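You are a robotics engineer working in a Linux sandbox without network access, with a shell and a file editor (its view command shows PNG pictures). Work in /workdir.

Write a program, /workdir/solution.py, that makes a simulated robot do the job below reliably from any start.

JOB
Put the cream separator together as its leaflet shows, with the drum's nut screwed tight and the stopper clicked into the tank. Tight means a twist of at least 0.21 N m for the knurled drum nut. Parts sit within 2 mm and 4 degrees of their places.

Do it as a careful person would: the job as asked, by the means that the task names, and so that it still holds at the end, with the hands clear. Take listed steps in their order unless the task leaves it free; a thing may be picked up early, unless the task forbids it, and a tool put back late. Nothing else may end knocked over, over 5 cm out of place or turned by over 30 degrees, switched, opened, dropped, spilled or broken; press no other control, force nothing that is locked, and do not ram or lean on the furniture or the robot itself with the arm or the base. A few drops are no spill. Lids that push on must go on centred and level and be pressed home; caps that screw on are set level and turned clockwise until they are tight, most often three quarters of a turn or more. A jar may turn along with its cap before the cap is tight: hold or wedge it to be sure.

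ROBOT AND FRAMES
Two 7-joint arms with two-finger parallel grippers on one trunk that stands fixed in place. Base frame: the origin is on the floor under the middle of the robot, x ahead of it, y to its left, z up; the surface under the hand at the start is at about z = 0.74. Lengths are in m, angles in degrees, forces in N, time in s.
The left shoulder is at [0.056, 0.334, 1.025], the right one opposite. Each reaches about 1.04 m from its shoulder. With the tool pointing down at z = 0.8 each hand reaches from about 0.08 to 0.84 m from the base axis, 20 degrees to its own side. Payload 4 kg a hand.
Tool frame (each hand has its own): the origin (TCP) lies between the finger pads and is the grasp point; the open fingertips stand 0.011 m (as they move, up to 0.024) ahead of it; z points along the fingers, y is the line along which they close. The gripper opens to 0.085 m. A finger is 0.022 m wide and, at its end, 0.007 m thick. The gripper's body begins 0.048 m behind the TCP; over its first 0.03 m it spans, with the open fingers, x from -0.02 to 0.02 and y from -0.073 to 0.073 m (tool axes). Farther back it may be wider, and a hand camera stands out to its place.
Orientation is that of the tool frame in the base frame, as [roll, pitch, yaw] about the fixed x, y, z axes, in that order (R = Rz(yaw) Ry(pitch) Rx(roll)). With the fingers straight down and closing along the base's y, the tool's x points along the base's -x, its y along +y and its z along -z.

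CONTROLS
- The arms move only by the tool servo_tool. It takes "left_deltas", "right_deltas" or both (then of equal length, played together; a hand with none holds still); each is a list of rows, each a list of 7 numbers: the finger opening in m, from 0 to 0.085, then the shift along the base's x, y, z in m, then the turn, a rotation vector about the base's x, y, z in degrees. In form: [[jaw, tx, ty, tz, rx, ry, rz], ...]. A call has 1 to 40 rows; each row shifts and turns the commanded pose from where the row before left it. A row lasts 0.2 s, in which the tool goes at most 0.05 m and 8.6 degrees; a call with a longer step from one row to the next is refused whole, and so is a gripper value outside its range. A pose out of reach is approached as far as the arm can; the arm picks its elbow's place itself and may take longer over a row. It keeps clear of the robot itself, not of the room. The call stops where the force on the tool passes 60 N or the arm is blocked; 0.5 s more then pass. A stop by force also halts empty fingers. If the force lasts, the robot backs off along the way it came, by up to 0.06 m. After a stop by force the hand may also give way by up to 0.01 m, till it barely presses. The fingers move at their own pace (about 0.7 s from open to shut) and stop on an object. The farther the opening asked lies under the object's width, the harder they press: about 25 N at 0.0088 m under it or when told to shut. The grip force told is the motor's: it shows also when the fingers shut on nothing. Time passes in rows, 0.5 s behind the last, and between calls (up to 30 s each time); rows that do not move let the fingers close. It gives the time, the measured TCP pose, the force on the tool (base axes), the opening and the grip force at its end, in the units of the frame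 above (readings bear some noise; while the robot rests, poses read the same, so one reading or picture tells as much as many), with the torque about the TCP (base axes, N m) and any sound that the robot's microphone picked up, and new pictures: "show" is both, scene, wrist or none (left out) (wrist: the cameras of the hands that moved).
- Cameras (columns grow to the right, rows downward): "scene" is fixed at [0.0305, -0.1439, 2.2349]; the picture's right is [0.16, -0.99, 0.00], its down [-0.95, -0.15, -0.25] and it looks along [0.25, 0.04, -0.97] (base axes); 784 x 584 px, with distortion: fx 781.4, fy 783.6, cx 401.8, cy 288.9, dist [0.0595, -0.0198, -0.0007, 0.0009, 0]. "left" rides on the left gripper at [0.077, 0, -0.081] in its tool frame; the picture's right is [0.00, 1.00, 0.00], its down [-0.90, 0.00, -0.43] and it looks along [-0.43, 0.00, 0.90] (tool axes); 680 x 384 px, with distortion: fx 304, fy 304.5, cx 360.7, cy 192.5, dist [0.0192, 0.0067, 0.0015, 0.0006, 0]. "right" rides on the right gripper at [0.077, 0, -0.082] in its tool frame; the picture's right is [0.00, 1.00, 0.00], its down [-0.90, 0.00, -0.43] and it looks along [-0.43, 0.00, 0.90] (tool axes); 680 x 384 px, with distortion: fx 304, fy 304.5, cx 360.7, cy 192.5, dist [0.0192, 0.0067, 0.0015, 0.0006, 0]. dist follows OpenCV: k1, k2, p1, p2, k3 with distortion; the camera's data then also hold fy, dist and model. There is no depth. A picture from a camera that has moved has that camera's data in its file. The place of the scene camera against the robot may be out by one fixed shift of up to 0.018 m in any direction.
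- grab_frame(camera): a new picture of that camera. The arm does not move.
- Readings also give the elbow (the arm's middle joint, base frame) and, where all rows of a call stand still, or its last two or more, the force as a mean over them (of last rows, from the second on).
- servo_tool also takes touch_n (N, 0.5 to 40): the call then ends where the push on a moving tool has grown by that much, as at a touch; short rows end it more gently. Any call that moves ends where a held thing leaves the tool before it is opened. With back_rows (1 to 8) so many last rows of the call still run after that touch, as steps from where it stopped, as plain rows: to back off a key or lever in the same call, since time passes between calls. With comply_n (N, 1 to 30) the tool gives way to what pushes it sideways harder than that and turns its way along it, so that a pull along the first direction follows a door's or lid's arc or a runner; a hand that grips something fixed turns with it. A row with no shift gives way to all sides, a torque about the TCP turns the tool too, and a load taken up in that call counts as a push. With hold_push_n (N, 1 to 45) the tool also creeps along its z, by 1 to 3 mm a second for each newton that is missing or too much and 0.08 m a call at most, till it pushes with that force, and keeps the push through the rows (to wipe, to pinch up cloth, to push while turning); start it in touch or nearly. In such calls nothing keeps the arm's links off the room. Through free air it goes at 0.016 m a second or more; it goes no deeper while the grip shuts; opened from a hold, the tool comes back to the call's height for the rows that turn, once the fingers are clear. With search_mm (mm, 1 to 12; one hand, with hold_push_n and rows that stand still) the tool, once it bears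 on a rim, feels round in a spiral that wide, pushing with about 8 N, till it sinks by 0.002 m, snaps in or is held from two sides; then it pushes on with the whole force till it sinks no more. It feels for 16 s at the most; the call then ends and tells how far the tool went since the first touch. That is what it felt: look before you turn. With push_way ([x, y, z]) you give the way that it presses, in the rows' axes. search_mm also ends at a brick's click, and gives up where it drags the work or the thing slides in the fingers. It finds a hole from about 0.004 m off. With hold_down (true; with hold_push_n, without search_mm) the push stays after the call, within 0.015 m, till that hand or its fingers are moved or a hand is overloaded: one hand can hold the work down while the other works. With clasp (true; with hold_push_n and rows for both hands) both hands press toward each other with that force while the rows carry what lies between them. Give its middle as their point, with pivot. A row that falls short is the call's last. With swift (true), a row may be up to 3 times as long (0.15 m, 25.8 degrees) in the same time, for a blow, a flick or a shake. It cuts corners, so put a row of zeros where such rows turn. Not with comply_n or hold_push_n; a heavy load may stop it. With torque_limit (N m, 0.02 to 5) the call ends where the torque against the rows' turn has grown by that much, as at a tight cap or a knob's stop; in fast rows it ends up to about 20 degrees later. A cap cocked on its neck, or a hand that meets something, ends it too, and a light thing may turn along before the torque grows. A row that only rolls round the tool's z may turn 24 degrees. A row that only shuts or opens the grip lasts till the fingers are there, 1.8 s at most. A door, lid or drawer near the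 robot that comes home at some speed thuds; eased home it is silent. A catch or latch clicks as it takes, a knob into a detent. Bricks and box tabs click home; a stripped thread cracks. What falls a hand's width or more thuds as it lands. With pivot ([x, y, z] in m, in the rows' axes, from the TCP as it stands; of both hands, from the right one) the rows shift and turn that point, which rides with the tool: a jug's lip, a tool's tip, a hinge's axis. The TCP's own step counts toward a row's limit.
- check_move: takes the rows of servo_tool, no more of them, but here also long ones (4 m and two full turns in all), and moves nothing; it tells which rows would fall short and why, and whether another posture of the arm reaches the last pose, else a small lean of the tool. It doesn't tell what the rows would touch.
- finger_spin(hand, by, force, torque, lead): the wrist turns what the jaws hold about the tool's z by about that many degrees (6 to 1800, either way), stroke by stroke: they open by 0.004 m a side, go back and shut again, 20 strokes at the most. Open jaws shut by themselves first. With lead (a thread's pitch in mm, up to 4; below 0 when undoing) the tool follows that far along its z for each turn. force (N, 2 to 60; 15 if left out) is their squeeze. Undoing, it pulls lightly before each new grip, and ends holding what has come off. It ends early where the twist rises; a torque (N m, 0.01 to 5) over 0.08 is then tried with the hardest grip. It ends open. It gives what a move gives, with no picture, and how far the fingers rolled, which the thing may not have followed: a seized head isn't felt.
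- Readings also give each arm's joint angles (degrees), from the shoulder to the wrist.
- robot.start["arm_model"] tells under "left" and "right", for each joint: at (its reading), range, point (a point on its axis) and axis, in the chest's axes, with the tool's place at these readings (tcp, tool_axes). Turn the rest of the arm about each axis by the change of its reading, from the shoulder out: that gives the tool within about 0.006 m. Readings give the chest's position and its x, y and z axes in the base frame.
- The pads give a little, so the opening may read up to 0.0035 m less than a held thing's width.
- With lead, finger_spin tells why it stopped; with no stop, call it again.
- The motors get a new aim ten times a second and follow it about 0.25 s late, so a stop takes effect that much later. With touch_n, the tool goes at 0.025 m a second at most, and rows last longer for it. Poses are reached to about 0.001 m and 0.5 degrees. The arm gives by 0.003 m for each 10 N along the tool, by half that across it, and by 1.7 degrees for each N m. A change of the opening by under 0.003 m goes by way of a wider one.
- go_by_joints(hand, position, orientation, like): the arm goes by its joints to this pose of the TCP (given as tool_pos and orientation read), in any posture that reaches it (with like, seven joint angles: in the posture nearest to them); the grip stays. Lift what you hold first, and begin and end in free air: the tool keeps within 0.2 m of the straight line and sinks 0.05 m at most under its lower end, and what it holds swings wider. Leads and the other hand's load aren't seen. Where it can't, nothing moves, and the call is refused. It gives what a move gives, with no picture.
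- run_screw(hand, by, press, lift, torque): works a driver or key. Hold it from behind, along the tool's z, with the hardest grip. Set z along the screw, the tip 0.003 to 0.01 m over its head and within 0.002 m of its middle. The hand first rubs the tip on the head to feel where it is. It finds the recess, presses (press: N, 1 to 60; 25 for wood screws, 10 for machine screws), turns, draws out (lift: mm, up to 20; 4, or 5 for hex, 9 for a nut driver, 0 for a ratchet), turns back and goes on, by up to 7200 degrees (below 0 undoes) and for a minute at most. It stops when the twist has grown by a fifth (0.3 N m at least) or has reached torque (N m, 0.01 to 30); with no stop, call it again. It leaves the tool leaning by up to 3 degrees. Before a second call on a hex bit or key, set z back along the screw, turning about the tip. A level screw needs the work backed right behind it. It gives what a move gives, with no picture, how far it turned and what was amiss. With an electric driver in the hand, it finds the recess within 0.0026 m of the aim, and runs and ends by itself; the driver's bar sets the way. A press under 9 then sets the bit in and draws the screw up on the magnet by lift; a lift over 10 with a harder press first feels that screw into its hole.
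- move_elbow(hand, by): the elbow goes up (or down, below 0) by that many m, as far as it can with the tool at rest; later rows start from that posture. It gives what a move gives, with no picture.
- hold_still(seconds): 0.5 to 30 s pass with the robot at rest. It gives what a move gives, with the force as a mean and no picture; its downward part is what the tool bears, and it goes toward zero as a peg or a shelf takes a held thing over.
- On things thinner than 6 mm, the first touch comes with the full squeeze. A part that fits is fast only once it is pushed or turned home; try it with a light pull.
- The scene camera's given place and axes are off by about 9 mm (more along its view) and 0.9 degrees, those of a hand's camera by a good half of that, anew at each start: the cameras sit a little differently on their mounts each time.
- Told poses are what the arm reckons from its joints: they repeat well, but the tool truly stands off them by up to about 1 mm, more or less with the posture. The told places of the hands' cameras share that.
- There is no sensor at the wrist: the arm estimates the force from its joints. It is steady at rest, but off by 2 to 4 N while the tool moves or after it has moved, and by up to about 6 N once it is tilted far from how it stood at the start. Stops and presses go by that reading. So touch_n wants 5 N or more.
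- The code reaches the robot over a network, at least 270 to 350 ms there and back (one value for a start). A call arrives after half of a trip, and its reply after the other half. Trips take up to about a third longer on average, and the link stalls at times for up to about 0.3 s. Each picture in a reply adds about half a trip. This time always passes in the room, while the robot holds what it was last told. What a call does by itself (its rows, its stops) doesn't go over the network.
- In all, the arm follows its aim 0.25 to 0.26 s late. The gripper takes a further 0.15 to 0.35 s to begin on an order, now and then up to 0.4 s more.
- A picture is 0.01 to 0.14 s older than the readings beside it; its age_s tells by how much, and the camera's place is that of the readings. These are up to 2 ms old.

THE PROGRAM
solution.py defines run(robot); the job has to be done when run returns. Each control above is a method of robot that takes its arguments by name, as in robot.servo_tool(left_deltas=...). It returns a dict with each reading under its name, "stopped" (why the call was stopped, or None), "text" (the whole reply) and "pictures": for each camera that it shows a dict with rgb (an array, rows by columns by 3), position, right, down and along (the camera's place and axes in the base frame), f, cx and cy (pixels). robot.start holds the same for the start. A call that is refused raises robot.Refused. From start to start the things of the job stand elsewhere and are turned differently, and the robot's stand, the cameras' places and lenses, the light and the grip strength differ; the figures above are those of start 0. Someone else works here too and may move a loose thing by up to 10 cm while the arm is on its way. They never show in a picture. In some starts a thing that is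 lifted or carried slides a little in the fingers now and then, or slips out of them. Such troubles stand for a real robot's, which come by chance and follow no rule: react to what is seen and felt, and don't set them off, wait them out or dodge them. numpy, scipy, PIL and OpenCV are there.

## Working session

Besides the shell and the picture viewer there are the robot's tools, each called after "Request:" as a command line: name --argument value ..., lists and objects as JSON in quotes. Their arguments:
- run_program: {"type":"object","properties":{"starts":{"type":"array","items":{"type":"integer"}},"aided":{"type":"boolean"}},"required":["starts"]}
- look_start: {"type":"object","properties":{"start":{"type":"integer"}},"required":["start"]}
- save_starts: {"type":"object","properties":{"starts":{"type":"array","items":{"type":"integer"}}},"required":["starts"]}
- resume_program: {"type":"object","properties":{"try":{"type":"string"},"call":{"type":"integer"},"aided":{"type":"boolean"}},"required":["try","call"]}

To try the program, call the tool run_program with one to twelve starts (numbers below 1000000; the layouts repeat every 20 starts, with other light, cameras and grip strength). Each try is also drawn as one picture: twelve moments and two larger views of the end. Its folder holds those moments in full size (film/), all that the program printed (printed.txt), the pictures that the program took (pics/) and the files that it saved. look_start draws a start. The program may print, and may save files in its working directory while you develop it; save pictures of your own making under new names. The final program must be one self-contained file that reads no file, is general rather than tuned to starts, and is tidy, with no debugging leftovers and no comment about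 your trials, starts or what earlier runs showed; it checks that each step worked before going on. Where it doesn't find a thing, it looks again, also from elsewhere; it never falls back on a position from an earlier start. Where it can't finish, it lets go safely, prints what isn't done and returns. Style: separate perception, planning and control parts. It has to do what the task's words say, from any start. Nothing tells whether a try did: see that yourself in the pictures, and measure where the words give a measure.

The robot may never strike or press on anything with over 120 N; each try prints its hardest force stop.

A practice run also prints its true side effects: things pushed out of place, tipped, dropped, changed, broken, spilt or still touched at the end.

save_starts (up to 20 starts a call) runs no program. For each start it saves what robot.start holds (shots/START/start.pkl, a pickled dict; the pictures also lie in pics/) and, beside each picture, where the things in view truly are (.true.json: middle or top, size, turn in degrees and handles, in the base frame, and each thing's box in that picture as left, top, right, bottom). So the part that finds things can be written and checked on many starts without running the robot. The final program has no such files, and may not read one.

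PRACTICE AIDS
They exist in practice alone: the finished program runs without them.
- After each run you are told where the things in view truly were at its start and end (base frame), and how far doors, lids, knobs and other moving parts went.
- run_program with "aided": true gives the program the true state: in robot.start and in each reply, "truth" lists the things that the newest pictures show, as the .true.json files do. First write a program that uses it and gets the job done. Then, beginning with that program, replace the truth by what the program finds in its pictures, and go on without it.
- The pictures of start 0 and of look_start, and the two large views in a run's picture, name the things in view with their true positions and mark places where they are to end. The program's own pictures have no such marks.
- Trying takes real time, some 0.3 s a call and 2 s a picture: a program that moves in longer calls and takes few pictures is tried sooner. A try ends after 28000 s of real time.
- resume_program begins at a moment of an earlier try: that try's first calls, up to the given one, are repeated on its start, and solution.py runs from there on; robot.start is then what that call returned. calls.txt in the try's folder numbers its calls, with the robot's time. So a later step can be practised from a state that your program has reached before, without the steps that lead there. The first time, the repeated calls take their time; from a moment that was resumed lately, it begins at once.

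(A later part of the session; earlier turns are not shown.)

```bash
cd /workdir; cat src/00_head.py src/10_parts.py src/70_arm.py src/65_views.py
```

```text
"""Puts the cream separator together in the order of its leaflet.

Perception matches turned-part models to the edges and colours in the hand cameras' pictures,
planning picks arm, grasp and path from the arm model and the things found, and control
carries the steps out and checks each of them.
"""
from contextlib import suppress
from dataclasses import dataclass, field, replace
from functools import cache
from itertools import islice, product

import cv2
import numpy as np
from scipy.spatial.transform import Rotation

MM = 0.001
TABLE = 0.74
UP = np.array([0.0, 0.0, 1.0])
DOWN = np.diag([-1.0, 1.0, -1.0])
UNMOVED = np.zeros((1, 3))
SIDES = ("left", "right")


def turn(axis, degrees):
    return Rotation.from_euler(axis, degrees, degrees=True).as_matrix()


def rotvec_matrix(v):
    """Rotation matrices (..., 3, 3) of rotation vectors (..., 3) in radians."""
    v = np.asarray(v, float)
    return Rotation.from_rotvec(v.reshape(-1, 3)).as_matrix().reshape(v.shape[:-1] + (3, 3))


def heading(degrees):
    a = np.radians(degrees)
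    return np.stack([np.cos(a), np.sin(a), np.zeros_like(a)], -1)


def azimuth(v):
    return np.degrees(np.arctan2(v[..., 1], v[..., 0]))


def wrap(degrees):
    return (degrees + 180) % 360 - 180


def unit(v):
    return v / (np.linalg.norm(v, axis=-1, keepdims=True) + 1e-12)


def angle_between(a, b):
    """Degrees between two unit vectors."""
    return np.degrees(np.arccos(np.clip(a @ b, -1, 1)))


def level_distance(a, b):
    return np.linalg.norm((a - b)[..., :2], axis=-1)


def at_height(p, z):
    return np.array([p[0], p[1], z])


def box_corners(low, high):
    return np.array(list(product(*zip(low, high))), float)


def box_gap(points, low, high):
    """How far the points are from a box; below 0 inside it."""
    out = np.maximum(low - points, points - high)
    return np.linalg.norm(np.maximum(out, 0), axis=-1) + np.minimum(out.max(-1), 0)


def grid(half_width, step, heights=(0.0,)):
    ticks = np.arange(-round(half_width / step), round(half_width / step) + 1) * step
    return np.stack(np.meshgrid(ticks, ticks, heights, indexing="ij"), -1).reshape(-1, 3)


# ----------------------------------------------------------------------------------------------
# The parts
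# ----------------------------------------------------------------------------------------------

class Shape:
    """A turned part, given by its section in mm: (radius, height) corners, clockwise from the top.

    The `shown` corners make the edges of the standing part; those `under` it close the section.
    `lines` are straight edges, and `blocks` boxes, of what stands out from the turned body.
    """

    def __init__(self, name, paint, shown, under=(), lines=(), blocks=()):
        self.name, self.paint = name, paint
        self.section = np.array([*shown, *under], float) * MM
        self.circles = self.section[:len(shown)]
        self.lines = np.reshape(lines, (-1, 2, 3)) * MM
        self.blocks = np.reshape(blocks, (-1, 2, 3)) * MM
        self.radius, self.height = self.section.max(0)
        self.span = np.linalg.norm([(self.radius, 0, 0), *self.blocks.reshape(-1, 3)] - self.height / 2 * UP, axis=1).max()
        self.sides = np.roll(self.section, -1, 0) - self.section
        self.normals = unit(self.sides[:, ::-1] * [-1, 1])
        self.skin, self.skin_normals = self.spread(400)

    def spread(self, count):
        """Points spread evenly over the turned surface, and their normals."""
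        fine = (self.section[:, None] + np.linspace(0.01, 0.99, 50)[:, None] * self.sides[:, None]).reshape(-1, 2)
        area = np.cumsum(fine[:, 0] * np.repeat(np.linalg.norm(self.sides, axis=1), 50))
        picks, ways = np.searchsorted(area, (np.arange(count) + 0.5) / count * area[-1]), heading(137.5 * np.arange(count))
        return tuple(rz[:, :1] * ways + rz[:, 1:] * UP for rz in (fine[picks], self.normals[picks // 50]))


def channel(half_width):
    """Edges and box of a spout's open channel, which points along the part's x."""
    lines = [[(64, s * y, 24.2), (132, s * y, 19.4)] for s in (-1, 1) for y in (half_width, half_width - 3)]
    return dict(lines=lines, blocks=[[(60, -half_width, 4), (133, half_width, 24)]])


HOUSING = Shape("housing", "blue", [(58, 75), (58, 95), (62, 95)], [(62, 70), (78, 6), (78, 0), (0, 0), (0, 75)],
                lines=[[(s * a[0], a[1], 5), (s * b[0], b[1], 5)] for s in (-1, 1)
                       for a, b in [((80, -11.8), (100, -11.8)), ((80, 11.8), (100, 11.8)), ((100, -10), (100, 10))]],
                blocks=[[(76, -11.8, 0), (100, 11.8, 8)], [(-100, -11.8, 0), (-76, 11.8, 8)]])
BASE = Shape("drum base", "grey", [(6.1, 88.6), (8.1, 86.4), (8, 32), (13.7, 27.9), (23.1, 19), (29.1, 18.5),
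                                   (30.2, 13.9), (37.4, 14.4), (37, 0)], [(0, 0), (0, 88.6)])
RING = Shape("sealing ring", "red", [(31.1, 1.3), (30.9, 4.9), (36.4, 4.1), (36.1, 1.9)], [(33.5, 0)])
DISC = Shape("cone disc", "grey", [(8.9, 11.8), (8.8, 14.3), (15.1, 14.9), (29.3, 2.3), (28.9, 0.6)], [(27, 0), (14, 12)])
PARTING = Shape("parting disc", "grey", [(8.6, 32.8), (11.8, 32.9), (11.9, 15.1), (14.9, 14.8), (29.3, 2.3), (28.9, 0.7)],
                [(27, 0), (14, 12), (8.6, 12)])
HOOD = Shape("drum hood", "grey", [(8.8, 56.6), (17.5, 56.8), (17.6, 41.4), (36.9, 25.1), (36.6, 0.3)],
             [(34, 0), (34, 23), (15, 40), (15, 53), (8.8, 53)])
NUT = Shape("drum nut", "yellow", [(8.4, 0), (8.2, 13), (14.7, 12.8), (14.7, 0.8)])
BLUE = Shape("blue spout", "blue", [(39.6, 8), (39.5, 24), (42.8, 24), (42.5, 11), (58, 11.5), (57.8, 42), (62.1, 42),
                                    (62.1, 8)], [(57, 8), (57, 0), (54, 0), (54, 8)], **channel(16))
YELLOW = Shape("yellow spout", "yellow", [(28.6, 8), (28.5, 24), (31.8, 24), (31.5, 11), (58, 11.5), (57.8, 45),
                                          (62.1, 45), (62.1, 8)], [(57, 8), (57, 0), (54, 0), (54, 8)], **channel(11))
CHAMBER = Shape("float chamber", "grey", [(24, 11), (23.8, 21.6), (27.2, 21.7), (27, 11), (58, 11.5), (57.8, 43),
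                                          (62.2, 43), (62.2, 8)], [(57, 8), (57, 0), (0, 0), (0, 11)])
FLOAT = Shape("float", "red", [(7, 27.2), (7, 13.5), (22, 12.3), (22, 2.5)], [(20, 0), (0, 0), (0, 27.2)])
TANK = Shape("milk tank", "grey", [(5.6, 22), (5.6, 11), (57.8, 11), (86.8, 45.5), (86.8, 100), (90.2, 100), (90.2, 44)],
             [(60, 8), (57, 8), (57, 0), (0, 0), (0, 22)])
STOPPER = Shape("stopper", "black", [(10, 115.5), (9.7, 99), (4.8, 96), (4.8, 21), (16, 13.8), (15.8, 1.2)],
                [(14, 0), (0, 0), (0, 115.5)])
PEG = Shape("peg", "wood", [(7, 34), (7, 26), (11.5, 26), (11.5, 0)], [(0, 0), (0, 34)])


@dataclass(eq=False)
class Body:
    """A shape at a pose: `p` is the middle of its foot and `R` its axes."""
    shape: Shape
    p: np.ndarray
    R: np.ndarray = field(default_factory=lambda: np.eye(3))
    match: float = 0.0

    @property
    def tilt(self):
        return angle_between(self.R[:, 2], UP)

    @property
    def yaw(self):
        return azimuth(self.R[:, 0])

    @property
    def middle(self):
        return self.p + self.R[:, 2] * self.shape.height / 2

    @property
    def bottom(self):
        """The height of its lowest point."""
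        return self.p[2] + (self.shape.section @ [-np.hypot(*self.R[:2, 2]), self.R[2, 2]]).min()

    @property
    def skin(self):
        """Points on what faces up; the sides mirror the table's colour."""
        upper = self.shape.skin[self.shape.skin_normals @ self.R[2] > 0.4]
        return self.world(upper[::max(1, len(upper) // 40)])

    @property
    def hulls(self):
        """Sets of points whose convex hulls make up the body, with a small margin."""
        turned = (self.shape.section[:, None, :1] + 2 * MM) * heading(np.arange(0, 360, 15)) + self.shape.section[:, None, 1:] * UP
        return [self.world(points) for points in (turned.reshape(-1, 3), *(box_corners(*block) for block in self.shape.blocks))]

    def world(self, points):
        return points @ self.R.T + self.p

    def local(self, points):
        return (points - self.p) @ self.R

    def moved(self, step):
        """The body shifted by step[:3] and turned about its foot by the rotation vector step[3:]."""
        return replace(self, p=self.p + step[:3], R=rotvec_matrix(step[3:]) @ self.R)

    def gap(self, points):
        """How far the points are from the body; below 0 inside it."""
        shape, local = self.shape, self.local(points)
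        offset = np.stack([np.hypot(local[:, 0], local[:, 1]), local[:, 2]], -1)[:, None] - shape.section
        share = np.clip((offset * shape.sides).sum(-1) / (shape.sides ** 2).sum(-1), 0, 1)
        gap = np.linalg.norm(offset - share[..., None] * shape.sides, axis=-1).min(1)
        beside = (offset[..., 1] > 0) != (offset[..., 1] > shape.sides[:, 1])
        inside = (beside & ((offset * shape.normals).sum(-1) * shape.sides[:, 1] > 0)).sum(1) % 2
        return np.min([np.where(inside, -gap, gap), *(box_gap(local, *block) for block in shape.blocks)], 0)


def finger_tip(jaw):
    """How far the fingertips stand ahead of the TCP at this opening."""
    return np.sqrt(0.0571 ** 2 - (jaw / 2 - 0.005) ** 2) - 0.0325



# ----------------------------------------------------------------------------------------------
# Control: one arm
# ----------------------------------------------------------------------------------------------

OPEN = 0.085
TOUCH = 6


class Setback(Exception):
    """A step went wrong in a way that another attempt may mend."""


class Arm:
    """Moves one arm, keeps its readings and its commanded pose, and takes its camera's pictures."""

    def __init__(self, robot, side):
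        self.robot, self.side, self.sign = robot, side, 1 if side == "left" else -1
        self.kinematics, self.camera = Kinematics(robot.start, side), Camera()
        self.jaw, self.sounds = OPEN, []
        self.grip = self.held = self.taken_at = self.axis = None
        self.read(robot.start)
        self.aim = self.pose

    def read(self, reply):
        def value(name):
            return np.array(reply[f"{self.side}_{name}"], float)

        self.reply, self.stopped = reply, reply["stopped"]
        self.pose = Pose(value("tool_pos"), Rotation.from_euler("xyz", value("orientation"), degrees=True).as_matrix())
        self.width, self.q = float(value("gripper_width")), value("joint angles")
        self.sounds += [line for line in reply["text"].splitlines() if line.startswith("heard")]

    @property
    def load(self):
        """Where the held part is."""
        return carried(self.held, self.pose)

    def view(self):
        return View(self.reply["pictures"][self.side], self.camera, self.pose.p, self.pose.R, self.width)

    def follow(self, poses, **options):
        """Takes the commanded pose through these, a row each; tells whether it got to the end."""
        rows = []
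        for pose in poses:
            spin = Rotation.from_matrix(pose.R @ self.aim.R.T).as_rotvec(degrees=True)
            rows.append([float(v) for v in (self.jaw, *(pose.p - self.aim.p), *spin)])
            self.aim = pose
        for first in range(0, len(rows), 40):
            self.read(self.robot.servo_tool(**{f"{self.side}_deltas": rows[first:first + 40]}, **options))
            if self.stopped or "hold_push_n" in options or (first + 40 >= len(rows) and not self.near(self.aim, 0.01)):
                self.aim = self.pose
            if self.stopped:
                return False
        return self.near(poses[-1], 0.01)

    def near(self, goal, distance):
        angle = Rotation.from_matrix(goal.R @ self.pose.R.T).magnitude()
        return np.linalg.norm(goal.p - self.pose.p) < distance and angle < np.radians(4)

    def rows(self, goal, pace):
        return stretch(self.aim, goal, self.kinematics.sweep(self.q, self.aim, goal), pace)

    def move(self, goal, pace=0.045, **options):
        return self.follow(self.rows(goal, pace), **options)

    def look(self, goal=None, pace=0.045):
        """The view from the goal, or from here."""
        self.follow([*self.rows(goal, pace), goal] if goal else [self.aim], show="wrist")
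        return self.view()

    def trim(self, goal):
        """Corrects the commanded pose until the measured one is over or at the goal."""
        for _ in range(3):
            error, twist = goal.p - self.pose.p, goal.R @ self.pose.R.T
            if np.hypot(*error[:2]) < 0.0004 and abs(error[2]) < 0.001 and Rotation.from_matrix(twist).magnitude() < 0.01:
                break
            self.move(Pose(self.aim.p + error, twist @ self.aim.R), pace=0.015)

    def feel(self, shift, pace, force=TOUCH):
        """Moves by the shift until it touches; tells whether it did."""
        return not self.move(self.aim.shifted(shift), pace, touch_n=force)

    def set_jaw(self, opening):
        self.jaw = opening
        self.follow([self.aim])

    def swing(self, goal):
        """Goes by the joints into the elbow-up posture, if the robot can."""
        with suppress(self.robot.Refused):
            self.read(self.robot.go_by_joints(
                hand=self.side, position=goal.p.tolist(), like=self.kinematics.inverse([goal])[0][0].tolist(),
                orientation=Rotation.from_matrix(goal.R).as_euler("xyz", degrees=True).tolist()))
            self.aim = self.pose if self.stopped else goal

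    def spin(self, degrees, **options):
        """Turns what is between the fingers, stroke by stroke."""
        self.read(self.robot.finger_spin(hand=self.side, by=degrees, **options))
        self.aim, self.jaw = self.pose, min(OPEN, self.width)


def facing(target, shoulder, yaw, distance, lean):
    """A pose that points at the target from that distance, leaning toward the shoulder."""
    R = rotvec_matrix(np.radians(lean) * unit(np.cross(UP, shoulder - target))) @ tool_axes(yaw)
    return Pose(target - distance * R[:, 2], R)


def overviews(arm, again=False):
    """High poses from which the arm's camera sees its half of the table."""
    places = [(0.36, 0.27, 25, 0), (0.6, 0.25, 20, 10), (0.48, 0.22, 90, 0)]
    if again:
        places = [(0.36, 0.15, 60, 0), (0.58, 0.14, 15, 15), (0.56, 0.28, 60, 10), (0.42, 0.28, 140, 0), (0.42, 0.2, 230, 0)]
    return [Pose(np.array([x, arm.sign * y, 1.08]), tool_axes(arm.sign * yaw, lean)) for x, y, yaw, lean in places]


def housing_views(arm, housing, again=False):
    """Poses all round the housing, at two distances."""
    rim = housing.world(HOUSING.height * UP)
    return [facing(rim, arm.kinematics.shoulder, arm.sign * (yaw + 20 * again), distance, lean)
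            for yaw, distance, lean in ((20, 0.2, 15), (105, 0.12, 10), (190, 0.19, 15), (265, 0.12, 10))]


def views_around(arm, world, target, distance, count):
    """Poses that show the target from different sides, in a short order of travel."""
    poses = [facing(target, arm.kinematics.shoulder, yaw, distance, lean) for yaw in YAWS for lean in (5, 18, 30, 42)]
    costs, rolls = strain(arm, world.room, poses, hand_balls(OPEN), world.others())
    costs = costs + np.abs(rolls - arm.q[6]) / 200 + [pose.lean / 57 for pose in poses]
    chosen = []
    for i in np.argsort(costs):
        if costs[i] < HARD and len(chosen) < count and all(abs(rolls[i] - rolls[j]) > 70 for j in chosen):
            chosen.append(i)
    return [poses[i] for i in sorted(chosen, key=lambda i: rolls[i] * np.sign(np.mean(rolls[chosen]) - arm.q[6]))]
```

```bash
cd /workdir; cat src/44_track.py src/46_fallen.py; cat dev/build.sh; cat dev/slips.py; cat dev/lg.sh
```

```text
def refind(body, views, others):
    """The body fitted anew near where it was, or None if the views don't show it there."""
    near = best_shift(body, views, grid(0.012, 0.001), others)
    near = fit(near, views, (0.002, 0.002, 0.0003, 0, 0, 0), others, lines=False)
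    return trim_channel(near, views, others) if near.match > CLOSE_MATCH else None


def fit_freely(body, views, others, firmness=1):
    """Fits place and tilt. A single view tells depth badly, so a known height and tilt should be kept firmly."""
    spread = (0.002, 0.002, *np.divide((0.002, 2, 2), firmness), 0)
    return fit(body, views, spread, others, reaches=(5, 4, 3, 2, 2), lines=False)


def likeliest(expected, rivals, views, others):
    """The body fitted near where it is expected, unless one of the rivals fits clearly better."""
    def merit(body):
        apart = np.linalg.norm(body.middle - expected.middle) / MM + angle_between(body.R[:, 2], expected.R[:, 2])
        return body.match + 0.4 * paint_scores(body, views, UNMOVED, others)[0] - 0.006 * min(apart, 15)

    near = fit_freely(expected, views, others, firmness=4)
    far = max((fit_freely(body, views, others) for body in sorted(rivals, key=lambda body: -body.match)[:5]), key=merit)
    return trim_channel(far if merit(far) > merit(near) + 0.03 else near, views, others)


def find_held(expected, view, pads, swing):
    """A held body's pose; it may have slid along the pads, or swung about their middle by that many degrees."""
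    slides = grid(0.014, 0.001)[:, [0, 2, 1]] @ view.tool_R.T
    swings = rotvec_matrix(np.radians(np.arange(-swing, swing + 1, 3.0))[:, None] * view.tool_R[:, 1])
    rivals = [best_shift(Body(expected.shape, pads + R @ (expected.p - pads), R @ expected.R), [view], slides) for R in swings]
    return likeliest(expected, rivals, [view], ())


def over_the_post(target, view, stack, load):
    """The target moved onto the drum's post as this view shows it."""
    post = fit(stack[1], [view], (0.002, 0.002, 0, 0, 0, 0), [load, stack[0], *stack[2:]])
    trusted = post.match > CLOSE_MATCH and level_distance(post.p, target.p) < 0.003
    return replace(target, p=at_height(post.p, target.p[2])) if trusted else target


def find_set_down(target, views, others):
    """A body's pose near its target, where it may have come to rest too high or askew."""
    leans = [np.eye(3), *rotvec_matrix(np.radians(6) * heading(np.arange(0, 360, 45.0)))]
    shifts = grid(0.005, 0.001, np.arange(-0.005, 0.013, 0.001))
    rivals = [best_shift(replace(target, R=R @ target.R), views, shifts, others) for R in leans]
    return likeliest(target, rivals, views, others)


def in_place(body, target):
    off = body.middle - target.middle
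    turned = body.shape.lines.size and abs(wrap(body.yaw - target.yaw)) > 2.2
    return np.hypot(*off[:2]) < 0.0022 and -0.002 < off[2] < 0.0032 and body.tilt < 3 and not turned


def unexplained(view, paint, world, others):
    """For each pixel: 1 where it shows the paint against the table, less where something known may account for that."""
    weights = np.ones(view.size[::-1], np.float32)
    covers = [(0.25 if other.shape.paint in (paint, "grey") else 0.5, hull) for other in others for hull in other.hulls]
    if paint in ("grey", "black"):
        behind = view.on_table()
        weights *= world.room.bare(behind) & (behind[..., 0] > world.front - 0.05)
        covers.append((0.0, world.room.leaflet_face))
    for weight, hull in sorted(covers, key=lambda cover: -cover[0]):
        cv2.fillConvexPoly(weights, cv2.convexHull(view.project(hull).clip(-9999, 9999).astype(np.int32)), weight)
    return weights * view.paint[paint]


def blurred(weights, view, size, place):
    """The weights averaged over what looks that large at the place."""
    pixels = 1 + int(size * view.focal[0] / np.linalg.norm(view.eye - place))
    return cv2.blur(weights, (pixels, pixels))


def stray_places(shape, views, weights, points):
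    """Those of the points, well apart, about which the views agree on unexplained paint; the likeliest first."""
    votes, seen = np.ones(len(points)), np.zeros(len(points))
    for view, weight in zip(views, weights):
        spots = view.spots(points)
        free = view.free.take(spots)
        votes *= np.where(free, 0.003 + blurred(weight ** 2, view, 1.2 * shape.span, points.mean(0)).take(spots), 1)
        seen += free
    votes = np.where(seen > 1, votes ** (1 / np.maximum(seen, 1)) * seen / (seen + 1), 0)
    while votes.max() > 0.012:
        place = points[votes.argmax()]
        votes[level_distance(points, place) < 1.2 * shape.span] = 0
        yield place


def poses_about(shape, middle, views, weights, others):
    """For each way that its axis may point, the pose near that middle that the views bear out best."""
    step = shape.span / 8
    coarse, fine = grid(7 * step, step, np.arange(-7, 8) * step), grid(step / 3, step / 3, np.arange(-1, 2) * step / 3)
    weights = [blurred(np.maximum(weight, 0.25 * view.paint[shape.paint]), view, step, middle)
               for view, weight in zip(views, weights)]
    for i in range(160):
        R = turn("z", 137.5 * i) @ turn("y", np.degrees(np.arccos(1 - i / 79.5)))
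        body = Body(shape, middle - R[:, 2] * shape.height / 2, R)
        shifts = coarse[coarse[:, 2] + body.bottom > TABLE - step]
        if len(shifts):
            shifts = shifts[np.argsort(-paint_scores(body, views, shifts, (), weights))[:30]]
            yield best_shift(body, views, (shifts[:, None] + fine).reshape(-1, 3), others)


def fit_fallen(body, views, others):
    """Fits the whole pose from a rough one. A part that is alike on both faces stands on the lower one."""
    body = fit(body, views, (0.005, 0.005, 0.005, 10, 10, 10), others, reaches=(8, 6, 4, 3, 2, 2, 2), lines=False)
    if body.shape in (RING, NUT) and body.tilt > 90:
        body = replace(body, p=body.world(body.shape.height * UP), R=body.R @ turn("x", 180))
    return body


def has_room(body, others):
    """Whether the body could be there, and isn't one of the others."""
    points = body.world(body.shape.skin)
    return body.bottom > TABLE - 0.004 and all(
        np.quantile(other.gap(points), 0.02) > -0.004 and np.linalg.norm(other.p - body.p) > 0.002 for other in others)


def find_fallen(shape, views, world, others, centre, half_width, guesses):
    """A part in any pose within that square, or at one of the guesses; else None."""
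    weights = {view: unexplained(view, shape.paint, world, others) for view in views}
    points = grid(half_width, 0.006, np.arange(0.006, world.top[2] + shape.span - TABLE + 0.03, 0.008)) + at_height(centre, TABLE)
    points = points[(points[:, 2] < TABLE + 0.13) | (level_distance(points, world.top) < 0.08)]
    points = points[(world.room.gap(points) > 0) & (points[:, 0] > world.front - 0.1)]
    found = []

    def weigh(starts, near):
        for body in (fit_fallen(start, near, others) for start in starts):
            if body.match > CLOSE_MATCH and has_room(body, others):
                found.append((body.match + 0.4 * paint_scores(body, near, UNMOVED, others, [weights[v] for v in near])[0], body))

    weigh(guesses, views)
    for middle in islice(stray_places(shape, views, weights.values(), points), 4):
        near = nearest_views(views, middle + grid(shape.span, shape.span), 4)
        rough = sorted(poses_about(shape, middle, near, [weights[view] for view in near], others), key=lambda body: -body.match)
        weigh(islice((body for body in rough if all(np.linalg.norm(other.p - body.p) > 0.006 for other in others)), 16), near)
        if any(merit > 0.92 and body.match > 0.68 for merit, body in found):
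            break
    return max(found, key=lambda pair: pair[0])[1] if found else None


def measure(body, views, world, others):
    """A rough pose fitted to close views, or None if they don't bear it out; near enough to upright is upright."""
    body = fit_fallen(best_shift(body, views, grid(0.005, 0.001, np.arange(-0.005, 0.0051, 0.001)), others), views, others)
    if body.tilt < 12:
        level = world.ground.level(body.p)
        upright = Body(body.shape, at_height(body.p, level if abs(body.p[2] - level) < 0.003 else body.p[2]))
        body = likeliest(upright, [body], views, others) if not body.shape.lines.size else body
    if body.shape.lines.size:
        body = trim_channel(aim_channel(body, views, others), views, others)
    return body if body.match > FAIR_MATCH and has_room(body, others) else None
#!/bin/bash
# usage: dev/build.sh [RESUME_STATE|-] [STOP] [extra.py]
cd /workdir; cat src/*.py dev/harness.py > solution.py
R=${1:--}; if [ "$R" = "-" ]; then echo "RESUME = None" >> solution.py; else echo "RESUME = '/workdir/$R'" >> solution.py; fi
echo "STOP = ${2:-99}" >> solution.py
[ -n "$3" ] && cat $3 >> solution.py
python -m py_compile solution.py && echo built
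import os
_start = int(re.search(r'start(\d+)', os.getcwd())[1]) if (re := __import__('re')).search(r'start(\d+)', os.getcwd()) else None
_left = {}
_lift = Job.lift
def _lf(s):
    arm = s.arm; k = id(s.part); _left.setdefault(k, DROPS.get(s.part.shape, 0))
    if _left[k] <= 0 or s.part.tilt > 20 or (s.part.shape is DISC and s.part.p[2] < .76): return _lift(s)
    _left[k] -= 1; log('INJECT', s.part.shape.name)
    P = arm.rows(arm.aim.shifted(HOVER * UP), 0.012); arm.follow(P[:3]); arm.jaw = arm.grip.opening; arm.follow(P[3:]); arm.set_jaw(arm.grip.shut); s.check_grip()
Job.lift = _lf
def _run(robot):
    global DROPS
    job = Job(robot); job.survey(); w = job.world
    outer = int(abs(job.arms[0].camera.mount[0]) * 1e7) % 2 if _start is None else _start % 2
    log('MODE', outer, os.getcwd())
    try:
        if outer:
            DROPS = {BLUE: 1, YELLOW: 1, CHAMBER: 1, FLOAT: 2, TANK: 1, STOPPER: 3}
            job.world = world_at(w, 10)
            for step in STEPS[10:]: job.do_step(step)
        else:
            DROPS = {BASE: 1, RING: 1, DISC: 1, PARTING: 1, HOOD: 1, NUT: 1}
            for step in STEPS[:9]: job.do_step(step)
    except (Unfinished, Setback, robot.Refused) as e: print('STOPPED', e)
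    job.finish()
#!/bin/bash
# dev/lg.sh RUN_startK FROMCALL TOCALL
awk -v a=$2 -v b=${3:-99999} '($1+0>=a && $1+0<=b) || !($1 ~ /^[0-9]+$/)' /workdir/runs/$1/log.txt | sed -e 's/stopped in row \([0-9]*\) ([a-z]* hand): the force on the tool changed.*\(heard.*\)/T\1 \2/' -e 's/stopped in row \([0-9]*\) ([a-z]* hand): the force on the tool changed.*/T\1/' -e "s/servo_tool //" -e "s/{'touch_n': 6}//" -e 's/  */ /g' -e 's/ ref\[.*//' -e 's/yaw-*0.0 //' | cut -c1-${W:-175}
```

```bash
cd /workdir; cat dev/harness.py; grep -n -i "tank\|INJECT" runs/019_start81/log.txt | head -60 | cut -c1-220
```

```text
# ---- dev harness ----
import pickle, time, sys, traceback, zlib, io
np.set_printoptions(precision=1, suppress=True, linewidth=200)
_LOG = open('log.txt', 'w')
_S = dict(calls=0, t=0.0, n=0, job=None, truth=[])
_TN = {'drum base': BASE, 'red sealing ring': RING, 'cone disc': DISC, 'white parting disc': PARTING, 'drum hood': HOOD, 'blue skim milk spout': BLUE, 'yellow cream spout': YELLOW, 'white float chamber': CHAMBER, 'red float': FLOAT, 'milk tank': TANK, 'knurled drum nut': NUT, 'tank stopper': STOPPER}
_SH = {s.name: s for s in (HOUSING, PEG, *_TN.values())}
def log(*a):
    _LOG.write(f"{_S['calls']:3d} {_S['t']:5.0f} " + ' '.join(str(x) for x in a) + '\n'); _LOG.flush()
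_print = print
def print(*a):
    log('PRINT', *a); _print(*a)
def _truth(b):
    o = []
    for t in _S['truth']:
        if _TN.get(t['name']) is b.shape:
            c = np.array(t['centre'], float)
            if b.shape in (BLUE, YELLOW): c -= 0.0355 * heading(float(t['yaw']))
            e = b.middle - c
            o.append((np.linalg.norm(e), f"err{e*1000} ttilt{t['tilt']}" + (f" yerr{wrap(b.yaw-t['yaw']):.1f}" if b.shape.lines.size else '')))
    return min(o)[1] if o else ''
def _b(b): return 'None' if b is None else f"{b.shape.name} {b.p*1000} tilt{b.tilt:.1f} yaw{b.yaw:.1f} m{b.match:.2f} {_truth(b)}"
class _Robot:
    def __init__(s, r): s._r = r; s.start = r.start; s.Refused = r.Refused
    def __getattr__(s, k):
        f = getattr(s._r, k)
        def g(**kw):
            d = f(**kw); _S['calls'] += 1; _S['t'] = d.get('t', _S['t'])
            if d.get('truth'): _S['truth'] = d['truth']
            side = kw.get('hand') or ('left' if 'left_deltas' in kw else 'right')
            extra = [l for l in d['text'].split('\n') if not l.startswith(('t:', 'left', 'right', 'chest', 'stopped'))]
            if d['stopped'] or extra or k != 'servo_tool' or 'hold_push_n' in kw:
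                log('   ', k, side, {a: b for a, b in kw.items() if a in ('touch_n', 'hold_push_n', 'search_mm', 'by')}, np.array(d[side + '_tool_pos']) * 1000, 'w%.1f' % (d[side + '_gripper_width'] * 1000), (d['stopped'] or '')[:110], *[e[:160] for e in extra])
            return d
        return g
class _P(pickle.Pickler):
    def persistent_id(s, o):
        if isinstance(o, Shape): return o.name
        if isinstance(o, _Robot): return 'robot'
    def reducer_override(s, o):
        if isinstance(o, type) and o.__name__ in globals() and globals()[o.__name__] is o and o.__module__ == Job.__module__: return (eval, (f"__import__('builtins')._G['{o.__name__}']",))
        return NotImplemented
class _U(pickle.Unpickler):
    def persistent_load(s, k): return _S['robot'] if k == 'robot' else _SH[k]
import builtins; builtins._G = globals()
def _dump(o, name):
    f = io.BytesIO(); _P(f).dump(o); open(name, 'wb').write(zlib.compress(f.getvalue(), 1))
def _load(name): return _U(io.BytesIO(zlib.decompress(open(name, 'rb').read()))).load()
_view = Arm.view
def _v(s):
    v = _view(s); _S['n'] += 1; v.n = _S['n']; j = _S['job']
    _dump(dict(pic=s.reply['pictures'][s.side], p=s.pose.p, R=s.pose.R, w=s.width, mount=s.camera.mount, hue=s.camera.table_hue, side=s.side, truth=s.reply.get('truth'), held=s.held, axis=s.axis,
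               part=j.part, stack=j.world and j.world.stack, loose=j.world and j.world.loose), 'view%03d.z' % v.n)
    return v
Arm.view = _v
def _wrap(name, fmt):
    f = globals()[name]
    def g(*a, **k):
        r = f(*a, **k); log(name, fmt(r, *a)); return r
    globals()[name] = g
_ns = lambda vs: 'v' + ','.join(str(v.n) for v in vs)
_wrap('refind', lambda r, b, vs, o: f"{_ns(vs)} {_b(r)} d{(r.p-b.p)*1000 if r else ''}")
def _fh(r, e, v, pads, *a):
    j = _S['job']; h = in_hand(r, Pose(v.tool_p, v.tool_R)); h0 = in_hand(e, Pose(v.tool_p, v.tool_R))
    return f"v{v.n} {_b(r)} dhand{(h.p-h0.p)*1000} w{j.arm.width*1000:.1f}"
_wrap('find_held', _fh)
_wrap('find_set_down', lambda r, t, vs, o: f"{_ns(vs)} {_b(r)} d{(r.p-t.p)*1000} {'ok' if in_place(r, t) else 'BAD'}")
_wrap('calibrate', lambda r, vs, h: f"{_b(r)} mount{vs[0].camera.mount[:3]*1000}{np.degrees(vs[0].camera.mount[3:])}")
_wrap('aim_lugs', lambda r, *a: _b(r))
_wrap('find', lambda r, sh, vs, *a: f"{sh.name} {len(vs)}v " + ' '.join(f"{b.p*1000}m{b.match:.2f}" + (f't{b.tilt:.0f}' if b.tilt > 1 else '') for b in r))
def _pl(p, b):
    if not p: return 'None'
    g = carrier(p.held, b)
    return f"{b.shape.name} {p.arm.side} cost{p.cost:.1f} lean{np.degrees(np.arcsin(-g.R[2,0])):.0f} yaw{split_turn(g.R)[0]:.0f}>{split_turn(carrier(p.held,p.target).R)[0]:.0f} to{p.target.p*1000} tt{p.target.tilt:.0f}"
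_wrap('choose', lambda r, arms, w, b, *a: _pl(r, b))
_wrap('find_fallen', lambda r, sh, vs, *a: f"{_ns(vs)} {_b(r)} cpu{time.process_time():.0f}")
_wrap('measure', lambda r, b, vs, *a: f"{_ns(vs)} {_b(r)} bot{r and r.bottom*1000}")
_wrap('set_aside', lambda r, arms, w, b: _pl(r, b) + f" cpu{time.process_time():.0f}")
_lower = Job.lower
def _l(s, target, step, feel_about):
    e0 = s.arm.load.p - target.p; r = _lower(s, target, step, feel_about)
    log('lower', r, 'from', e0 * 1000, 'to', (s.arm.load.p - target.p) * 1000, 'q3 %.0f' % s.arm.q[2]); return r
Job.lower = _l
_sj = Arm.set_jaw
def _j(s, o):
    _sj(s, o); log('jaw', '%.0f' % (o * 1000), 'w%.1f' % (s.width * 1000), s.pose.p * 1000, 'f', np.array(s.reply[s.side + '_wrist_force']))
Arm.set_jaw = _j
_cg = Job.check_grip
def _c(s):
    if s.arm.held and not s.arm.grip.holds(s.arm.width): log('LOST w%.1f' % (s.arm.width * 1000), s.arm.pose.p * 1000, s.arm.reply['text'].split('\n')[-1][:150])
    _cg(s)
Job.check_grip = _c
_do = Job.do_step
def _d(s, step):
    i = STEPS.index(step)
    if i < len(s.world.stack) - 1: return
    for a in s.arms: a.reply = {k: v for k, v in a.reply.items() if k != 'pictures'}
    _dump((s, _S['calls'], _S['n']), 'state%02d.z' % i); log('=== STEP', i, step.shape.name, 'cpu%.0f' % time.process_time())
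    if i >= STOP: raise Unfinished('dev stop')
    _do(s, step)
Job.do_step = _d
_init, _survey = Job.__init__, Job.survey
def _i(s, robot):
    if RESUME:
        j, _S['calls'], _S['n'] = _load(RESUME); s.__dict__.update(j.__dict__)
    else: _init(s, robot)
    _S['job'] = s
Job.__init__ = _i
Job.survey = lambda s: None if RESUME else _survey(s)
_run = run
def run(robot):
    _S['robot'] = _Robot(robot)
    try: _run(_S['robot'])
    except Exception: log(traceback.format_exc()); _print(traceback.format_exc()[-600:])
    log('END cpu%.0f' % time.process_time())
6: 18    66 find milk tank 18v [ 747.5 -345.2  740. ]m0.84
25: 21   105 INJECT blue spout
55: 62   229 INJECT yellow spout
86:104   340 INJECT float chamber
105:136   418 INJECT float
115:155   467 INJECT float
139:187   569 === STEP 14 milk tank cpu127
140:187   569 choose milk tank right cost0.2 lean-0 yaw60>105 to[633.7  10.2 937. ] tt0
141:188   574 refind v83 milk tank [ 747.1 -345.   740.2] tilt0.0 yaw-0.0 m0.75 err[-0.9  0.   0.2] ttilt0 d[-0.4  0.2  0.2]
143:193   582 INJECT milk tank
146:196   587 PRINT milk tank: it has slipped out of the fingers; trying again
148:201   599 find_fallen v84,85,86 milk tank [ 730.7 -333.1  740.3] tilt0.2 yaw137.5 m0.89 err[-0.5 -0.   0.3] ttilt0 cpu135
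149:204   616 measure v87,88,89 milk tank [ 730.6 -333.2  740. ] tilt0.1 yaw0.0 m0.89 err[-0.4 -0.2 -0. ] ttilt0 bot739.8955863529719
150:204   616 choose milk tank right cost0.2 lean0 yaw-75>-45 to[633.7  10.2 937. ] tt0
151:205   620 refind v90 milk tank [ 730.9 -332.8  740. ] tilt0.1 yaw0.0 m0.79 err[-0.1  0.2 -0. ] ttilt0 d[ 0.3  0.4 -0. ]
153:215   639 find_held v91 milk tank [619.9  26.5 954.1] tilt12.8 yaw30.2 m0.48 err[-2.8  0.1  6.8] ttilt12 dhand[20.8 -0.5 13.4] w3.9
154:219   644 find_held v92 milk tank [633.2  13.6 957.7] tilt3.1 yaw29.8 m0.64 err[-1.7  0.1  1.6] ttilt3 dhand[4.  1.6 5.2] w3.5
155:223   648 find_held v93 milk tank [634.4   9.4 959.4] tilt1.0 yaw30.0 m0.68 err[ 0.7  1.2 -0.6] ttilt1 dhand[ 0.9 -0.8  4.7] w3.5
156:227   653 find_held v94 milk tank [633.1  10.  963.5] tilt0.4 yaw30.1 m0.67 err[ 0.4  0.3 -0.5] ttilt1 dhand[ 0.4 -0.4 -0. ] w3.5
159:230   660 find_set_down v95 milk tank [633.6  11.  937. ] tilt0.1 yaw29.9 m0.23 err[ 5.5  4.  67. ] ttilt4 d[-0.1  0.7  0. ] ok
160:232   666 find_set_down v95,96,97 milk tank [629.1   9.1 931.1] tilt0.4 yaw29.9 m0.35 err[ 1.4  2.2 61.1] ttilt4 d[-4.6 -1.2 -5.9] BAD
161:232   666 PRINT milk tank: it isn't seen in its place; trying again
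163:242   726 find_fallen v101,102,103,104,105,106 milk tank [567.3 216.7 848.4] tilt174.5 yaw82.6 m0.43 err[ -62.9  205.4 -121.4] ttilt4 cpu187
166:257   794 find_fallen v110,111,112,113,114,115,116,117,118,119 milk tank [570.1 215.1 843.1] tilt177.5 yaw82.5 m0.43 err[ -58.6  206.  -126.9] ttilt4 cpu219
168:260   836 PRINT STOPPED the milk tank wasn't found
```

```bash
cd /workdir; tail -70 runs/019_start85/log.txt | cut -c1-200; cat runs/019_start85/printed.txt | tail
```

```text
170   492 refind v66 milk tank [ 743.6 -368.5  740.1] tilt0.0 yaw-0.0 m0.76 err[ 0.6 -0.5  0.1] ttilt0 d[0.3 0.3 0.1]
178   504 jaw 0 w1.9 [ 680.7 -306.   825.8] f [ 1.4  1.3 -0.6]
178   504 INJECT milk tank
181   508 jaw 0 w0.0 [ 680.  -306.4  886.3] f [ 0.1  0.2 -1.5]
181   508 LOST w0.0 [ 680.  -306.4  886.3] chest axes: [[1.0, 0.0, 0.0], [0.0, 1.0, 0.0], [0.0, 0.0, 1.0]]
181   508 PRINT milk tank: it has slipped out of the fingers; trying again
182   510 jaw 24 w24.0 [ 680.  -306.4  886.3] f [ 0.1  0.3 -1.5]
186   522 find_fallen v67,68,69 milk tank [ 728.2 -361.1  740.1] tilt0.1 yaw-0.0 m0.88 err[ 0.3 -0.   0.1] ttilt0 cpu105
189   536 measure v70,71,72 milk tank [ 728.5 -361.1  740. ] tilt0.1 yaw0.0 m0.87 err[ 0.5 -0.   0. ] ttilt0 bot739.9459317570345
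189   536 choose milk tank right cost0.2 lean-0 yaw75>120 to[584.1  10.  937. ] tt0
190   541 refind v73 milk tank [ 728.1 -361.7  740.3] tilt0.1 yaw0.0 m0.61 err[ 0.  -0.7  0.3] ttilt0 d[-0.4 -0.6  0.3]
192   547 jaw 0 w3.2 [ 642.7 -338.   826.6] f [0.7 0.  0.4]
194   554 find_held v74 milk tank [583.9   7.9 964. ] tilt0.2 yaw45.1 m0.68 err[ 0.1 -0.1  1. ] ttilt1 dhand[2.2 0.9 1. ] w3.2
196   559     servo_tool right {'touch_n': 6} [ 506.4  -32.  1024. ] w3.2 stopped in row 12 (right hand): the force on the tool changed by as much as was asked; the commanded pose now 
196   559 lower True from [-0.7  0.1 26. ] to [-0.3  0.1  0.6] q3 46
197   561 jaw 24 w24.0 [ 506.5  -32.1 1024.2] f [ 1.1  0.1 -1.2]
198   563 find_set_down v75 milk tank [583.8  10.4 937.5] tilt0.3 yaw45.0 m0.73 err[0.6 0.2 0.5] ttilt0 d[-0.4  0.3  0.5] ok
198   563 === STEP 15 stopper cpu109
198   563 choose stopper right cost1.3 lean-25 yaw150>165 to[584.1  10.  948. ] tt0
199   569 refind v76 stopper [436.8 -52.  740. ] tilt0.0 yaw0.0 m0.77 err[-0.2  0.  -0.3] ttilt0 d[-0.1 -0.1 -0. ]
207   581 jaw 0 w19.6 [434.3 -50.3 852.3] f [-0.1 -0.4  0.6]
207   581 INJECT stopper
210   586 jaw 0 w0.0 [434.5 -50.8 912.5] f [ 1.8 -0.1 -1.2]
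210   586 LOST w0.0 [434.5 -50.8 912.5] chest axes: [[1.0, 0.0, 0.0], [0.0, 1.0, 0.0], [0.0, 0.0, 1.0]]
210   586 PRINT stopper: it has slipped out of the fingers; trying again
211   587 jaw 45 w45.1 [434.5 -50.8 912.5] f [ 1.7 -0.4 -1.2]
214   597     go_by_joints right {} [420.2 -64.6 998.9] w85.2 
216   604 find_fallen v77,78,79 stopper [414.4 -32.4 758.5] tilt93.8 yaw-137.3 m0.77 err[-0.7 -0.7  1.7] ttilt93 cpu118
219   622     go_by_joints right {} [416.6 -26.9 916.3] w85.2 
220   626 measure v80,81,82 stopper [414.3 -32.5 756.9] tilt93.2 yaw-137.4 m0.76 err[-0.9 -0.9  0.7] ttilt93 bot740.1282714388681
220   626 choose None
220   626 choose None
220   626 choose None
220   626 choose None
220   626 choose None
220   626 set_aside None cpu121
220   626 choose None
220   626 choose None
220   626 choose None
220   626 choose None
220   626 choose None
220   626 choose None
220   626 choose None
220   626 choose None
220   626 choose None
220   626 choose None
220   626 choose None
220   626 choose None
220   626 choose None
220   626 choose None
220   626 choose None
220   626 choose None
220   626 choose None
220   626 choose None
220   626 choose None
220   626 choose None
220   626 choose None
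220   626 choose None
220   626 choose None
220   626 choose None
220   626 choose None
220   626 choose None
220   626 choose None
220   626 choose None
220   626 choose None
220   626 choose None
220   626 choose None
220   626 choose None
220   626 PRINT STOPPED there is no way to take the stopper
221   640 END cpu130
blue spout: it has slipped out of the fingers; trying again
yellow spout: it has slipped out of the fingers; trying again
float chamber: it has slipped out of the fingers; trying again
float: it has slipped out of the fingers; trying again
float: it has slipped out of the fingers; trying again
milk tank: it has slipped out of the fingers; trying again
stopper: it has slipped out of the fingers; trying again
STOPPED there is no way to take the stopper
```

```bash
cd /workdir; sed -n 139,170p runs/019_start81/log.txt | cut -c1-250; cat runs/019_start81/printed.txt | tail -30; ls runs/019_start81 | grep -v view | head -30; sed -n 200,220p runs/019_start81/calls.txt | cut -c1-260
```

```text
187   569 === STEP 14 milk tank cpu127
187   569 choose milk tank right cost0.2 lean-0 yaw60>105 to[633.7  10.2 937. ] tt0
188   574 refind v83 milk tank [ 747.1 -345.   740.2] tilt0.0 yaw-0.0 m0.75 err[-0.9  0.   0.2] ttilt0 d[-0.4  0.2  0.2]
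193   582 jaw 0 w2.0 [ 671.1 -300.8  825.9] f [0.8 0.2 0.4]
193   582 INJECT milk tank
196   587 jaw 0 w0.0 [ 671.4 -301.1  886.9] f [ 2.7  0.9 -1.4]
196   587 LOST w0.0 [ 671.4 -301.1  886.9] chest axes: [[1.0, 0.0, 0.0], [0.0, 1.0, 0.0], [0.0, 0.0, 1.0]]
196   587 PRINT milk tank: it has slipped out of the fingers; trying again
197   589 jaw 24 w24.2 [ 671.4 -301.1  886.9] f [ 2.5  1.  -1.5]
201   599 find_fallen v84,85,86 milk tank [ 730.7 -333.1  740.3] tilt0.2 yaw137.5 m0.89 err[-0.5 -0.   0.3] ttilt0 cpu135
204   616 measure v87,88,89 milk tank [ 730.6 -333.2  740. ] tilt0.1 yaw0.0 m0.89 err[-0.4 -0.2 -0. ] ttilt0 bot739.8955863529719
204   616 choose milk tank right cost0.2 lean0 yaw-75>-45 to[633.7  10.2 937. ] tt0
205   620 refind v90 milk tank [ 730.9 -332.8  740. ] tilt0.1 yaw0.0 m0.79 err[-0.1  0.2 -0. ] ttilt0 d[ 0.3  0.4 -0. ]
213   631 jaw 0 w3.5 [ 646.  -355.4  826.2] f [ 1.3  0.8 -0.9]
215   639 find_held v91 milk tank [619.9  26.5 954.1] tilt12.8 yaw30.2 m0.48 err[-2.8  0.1  6.8] ttilt12 dhand[20.8 -0.5 13.4] w3.9
219   644 find_held v92 milk tank [633.2  13.6 957.7] tilt3.1 yaw29.8 m0.64 err[-1.7  0.1  1.6] ttilt3 dhand[4.  1.6 5.2] w3.5
223   648 find_held v93 milk tank [634.4   9.4 959.4] tilt1.0 yaw30.0 m0.68 err[ 0.7  1.2 -0.6] ttilt1 dhand[ 0.9 -0.8  4.7] w3.5
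227   653 find_held v94 milk tank [633.1  10.  963.5] tilt0.4 yaw30.1 m0.67 err[ 0.4  0.3 -0.5] ttilt1 dhand[ 0.4 -0.4 -0. ] w3.5
228   656 lower True from [-0.6 -0.2 26.5] to [-1.2 -0.4 -5.6] q3 2
229   658 jaw 24 w24.2 [ 568.2  -49.3 1044.5] f [ 0.4  0.4 -1.3]
230   660 find_set_down v95 milk tank [633.6  11.  937. ] tilt0.1 yaw29.9 m0.23 err[ 5.5  4.  67. ] ttilt4 d[-0.1  0.7  0. ] ok
232   666 find_set_down v95,96,97 milk tank [629.1   9.1 931.1] tilt0.4 yaw29.9 m0.35 err[ 1.4  2.2 61.1] ttilt4 d[-4.6 -1.2 -5.9] BAD
232   666 PRINT milk tank: it isn't seen in its place; trying again
235   678 find_fallen v98,99,100 None cpu169
242   726 find_fallen v101,102,103,104,105,106 milk tank [567.3 216.7 848.4] tilt174.5 yaw82.6 m0.43 err[ -62.9  205.4 -121.4] ttilt4 cpu187
243   746     go_by_joints left {} [ 480.4  219.4 1079.9] w85.0 
246   754 measure v107,108,109 None botNone
257   794 find_fallen v110,111,112,113,114,115,116,117,118,119 milk tank [570.1 215.1 843.1] tilt177.5 yaw82.5 m0.43 err[ -58.6  206.  -126.9] ttilt4 cpu219
260   836 measure v120,121,122 None botNone
260   836 PRINT STOPPED the milk tank wasn't found
261   843 END cpu220
blue spout: it has slipped out of the fingers; trying again
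blue spout: it has slipped out of the fingers; trying again
yellow spout: it has slipped out of the fingers; trying again
float chamber: it has slipped out of the fingers; trying again
float: it has slipped out of the fingers; trying again
float: it has slipped out of the fingers; trying again
float: the fingers didn't close on it; trying again
milk tank: it has slipped out of the fingers; trying again
milk tank: it isn't seen in its place; trying again
STOPPED the milk tank wasn't found
calls.txt
film
film.png
log.txt
pics
printed.txt
solution.py
state10.z
state11.z
state12.z
state13.z
state14.z
200 595.7 s servo_tool
201 599.2 s servo_tool
202 608.8 s servo_tool
203 612.3 s servo_tool
204 615.8 s servo_tool
205 619.5 s servo_tool
206 620.8 s servo_tool
207 621.9 s servo_tool
208 623.0 s servo_tool
209 626.6 s servo_tool
210 627.7 s servo_tool
211 628.7 s servo_tool
212 629.7 s servo_tool
213 631.1 s servo_tool
214 633.3 s servo_tool
215 638.7 s servo_tool
216 640.5 s servo_tool
217 641.5 s servo_tool
218 642.5 s servo_tool
219 643.5 s servo_tool
220 645.1 s servo_tool
```

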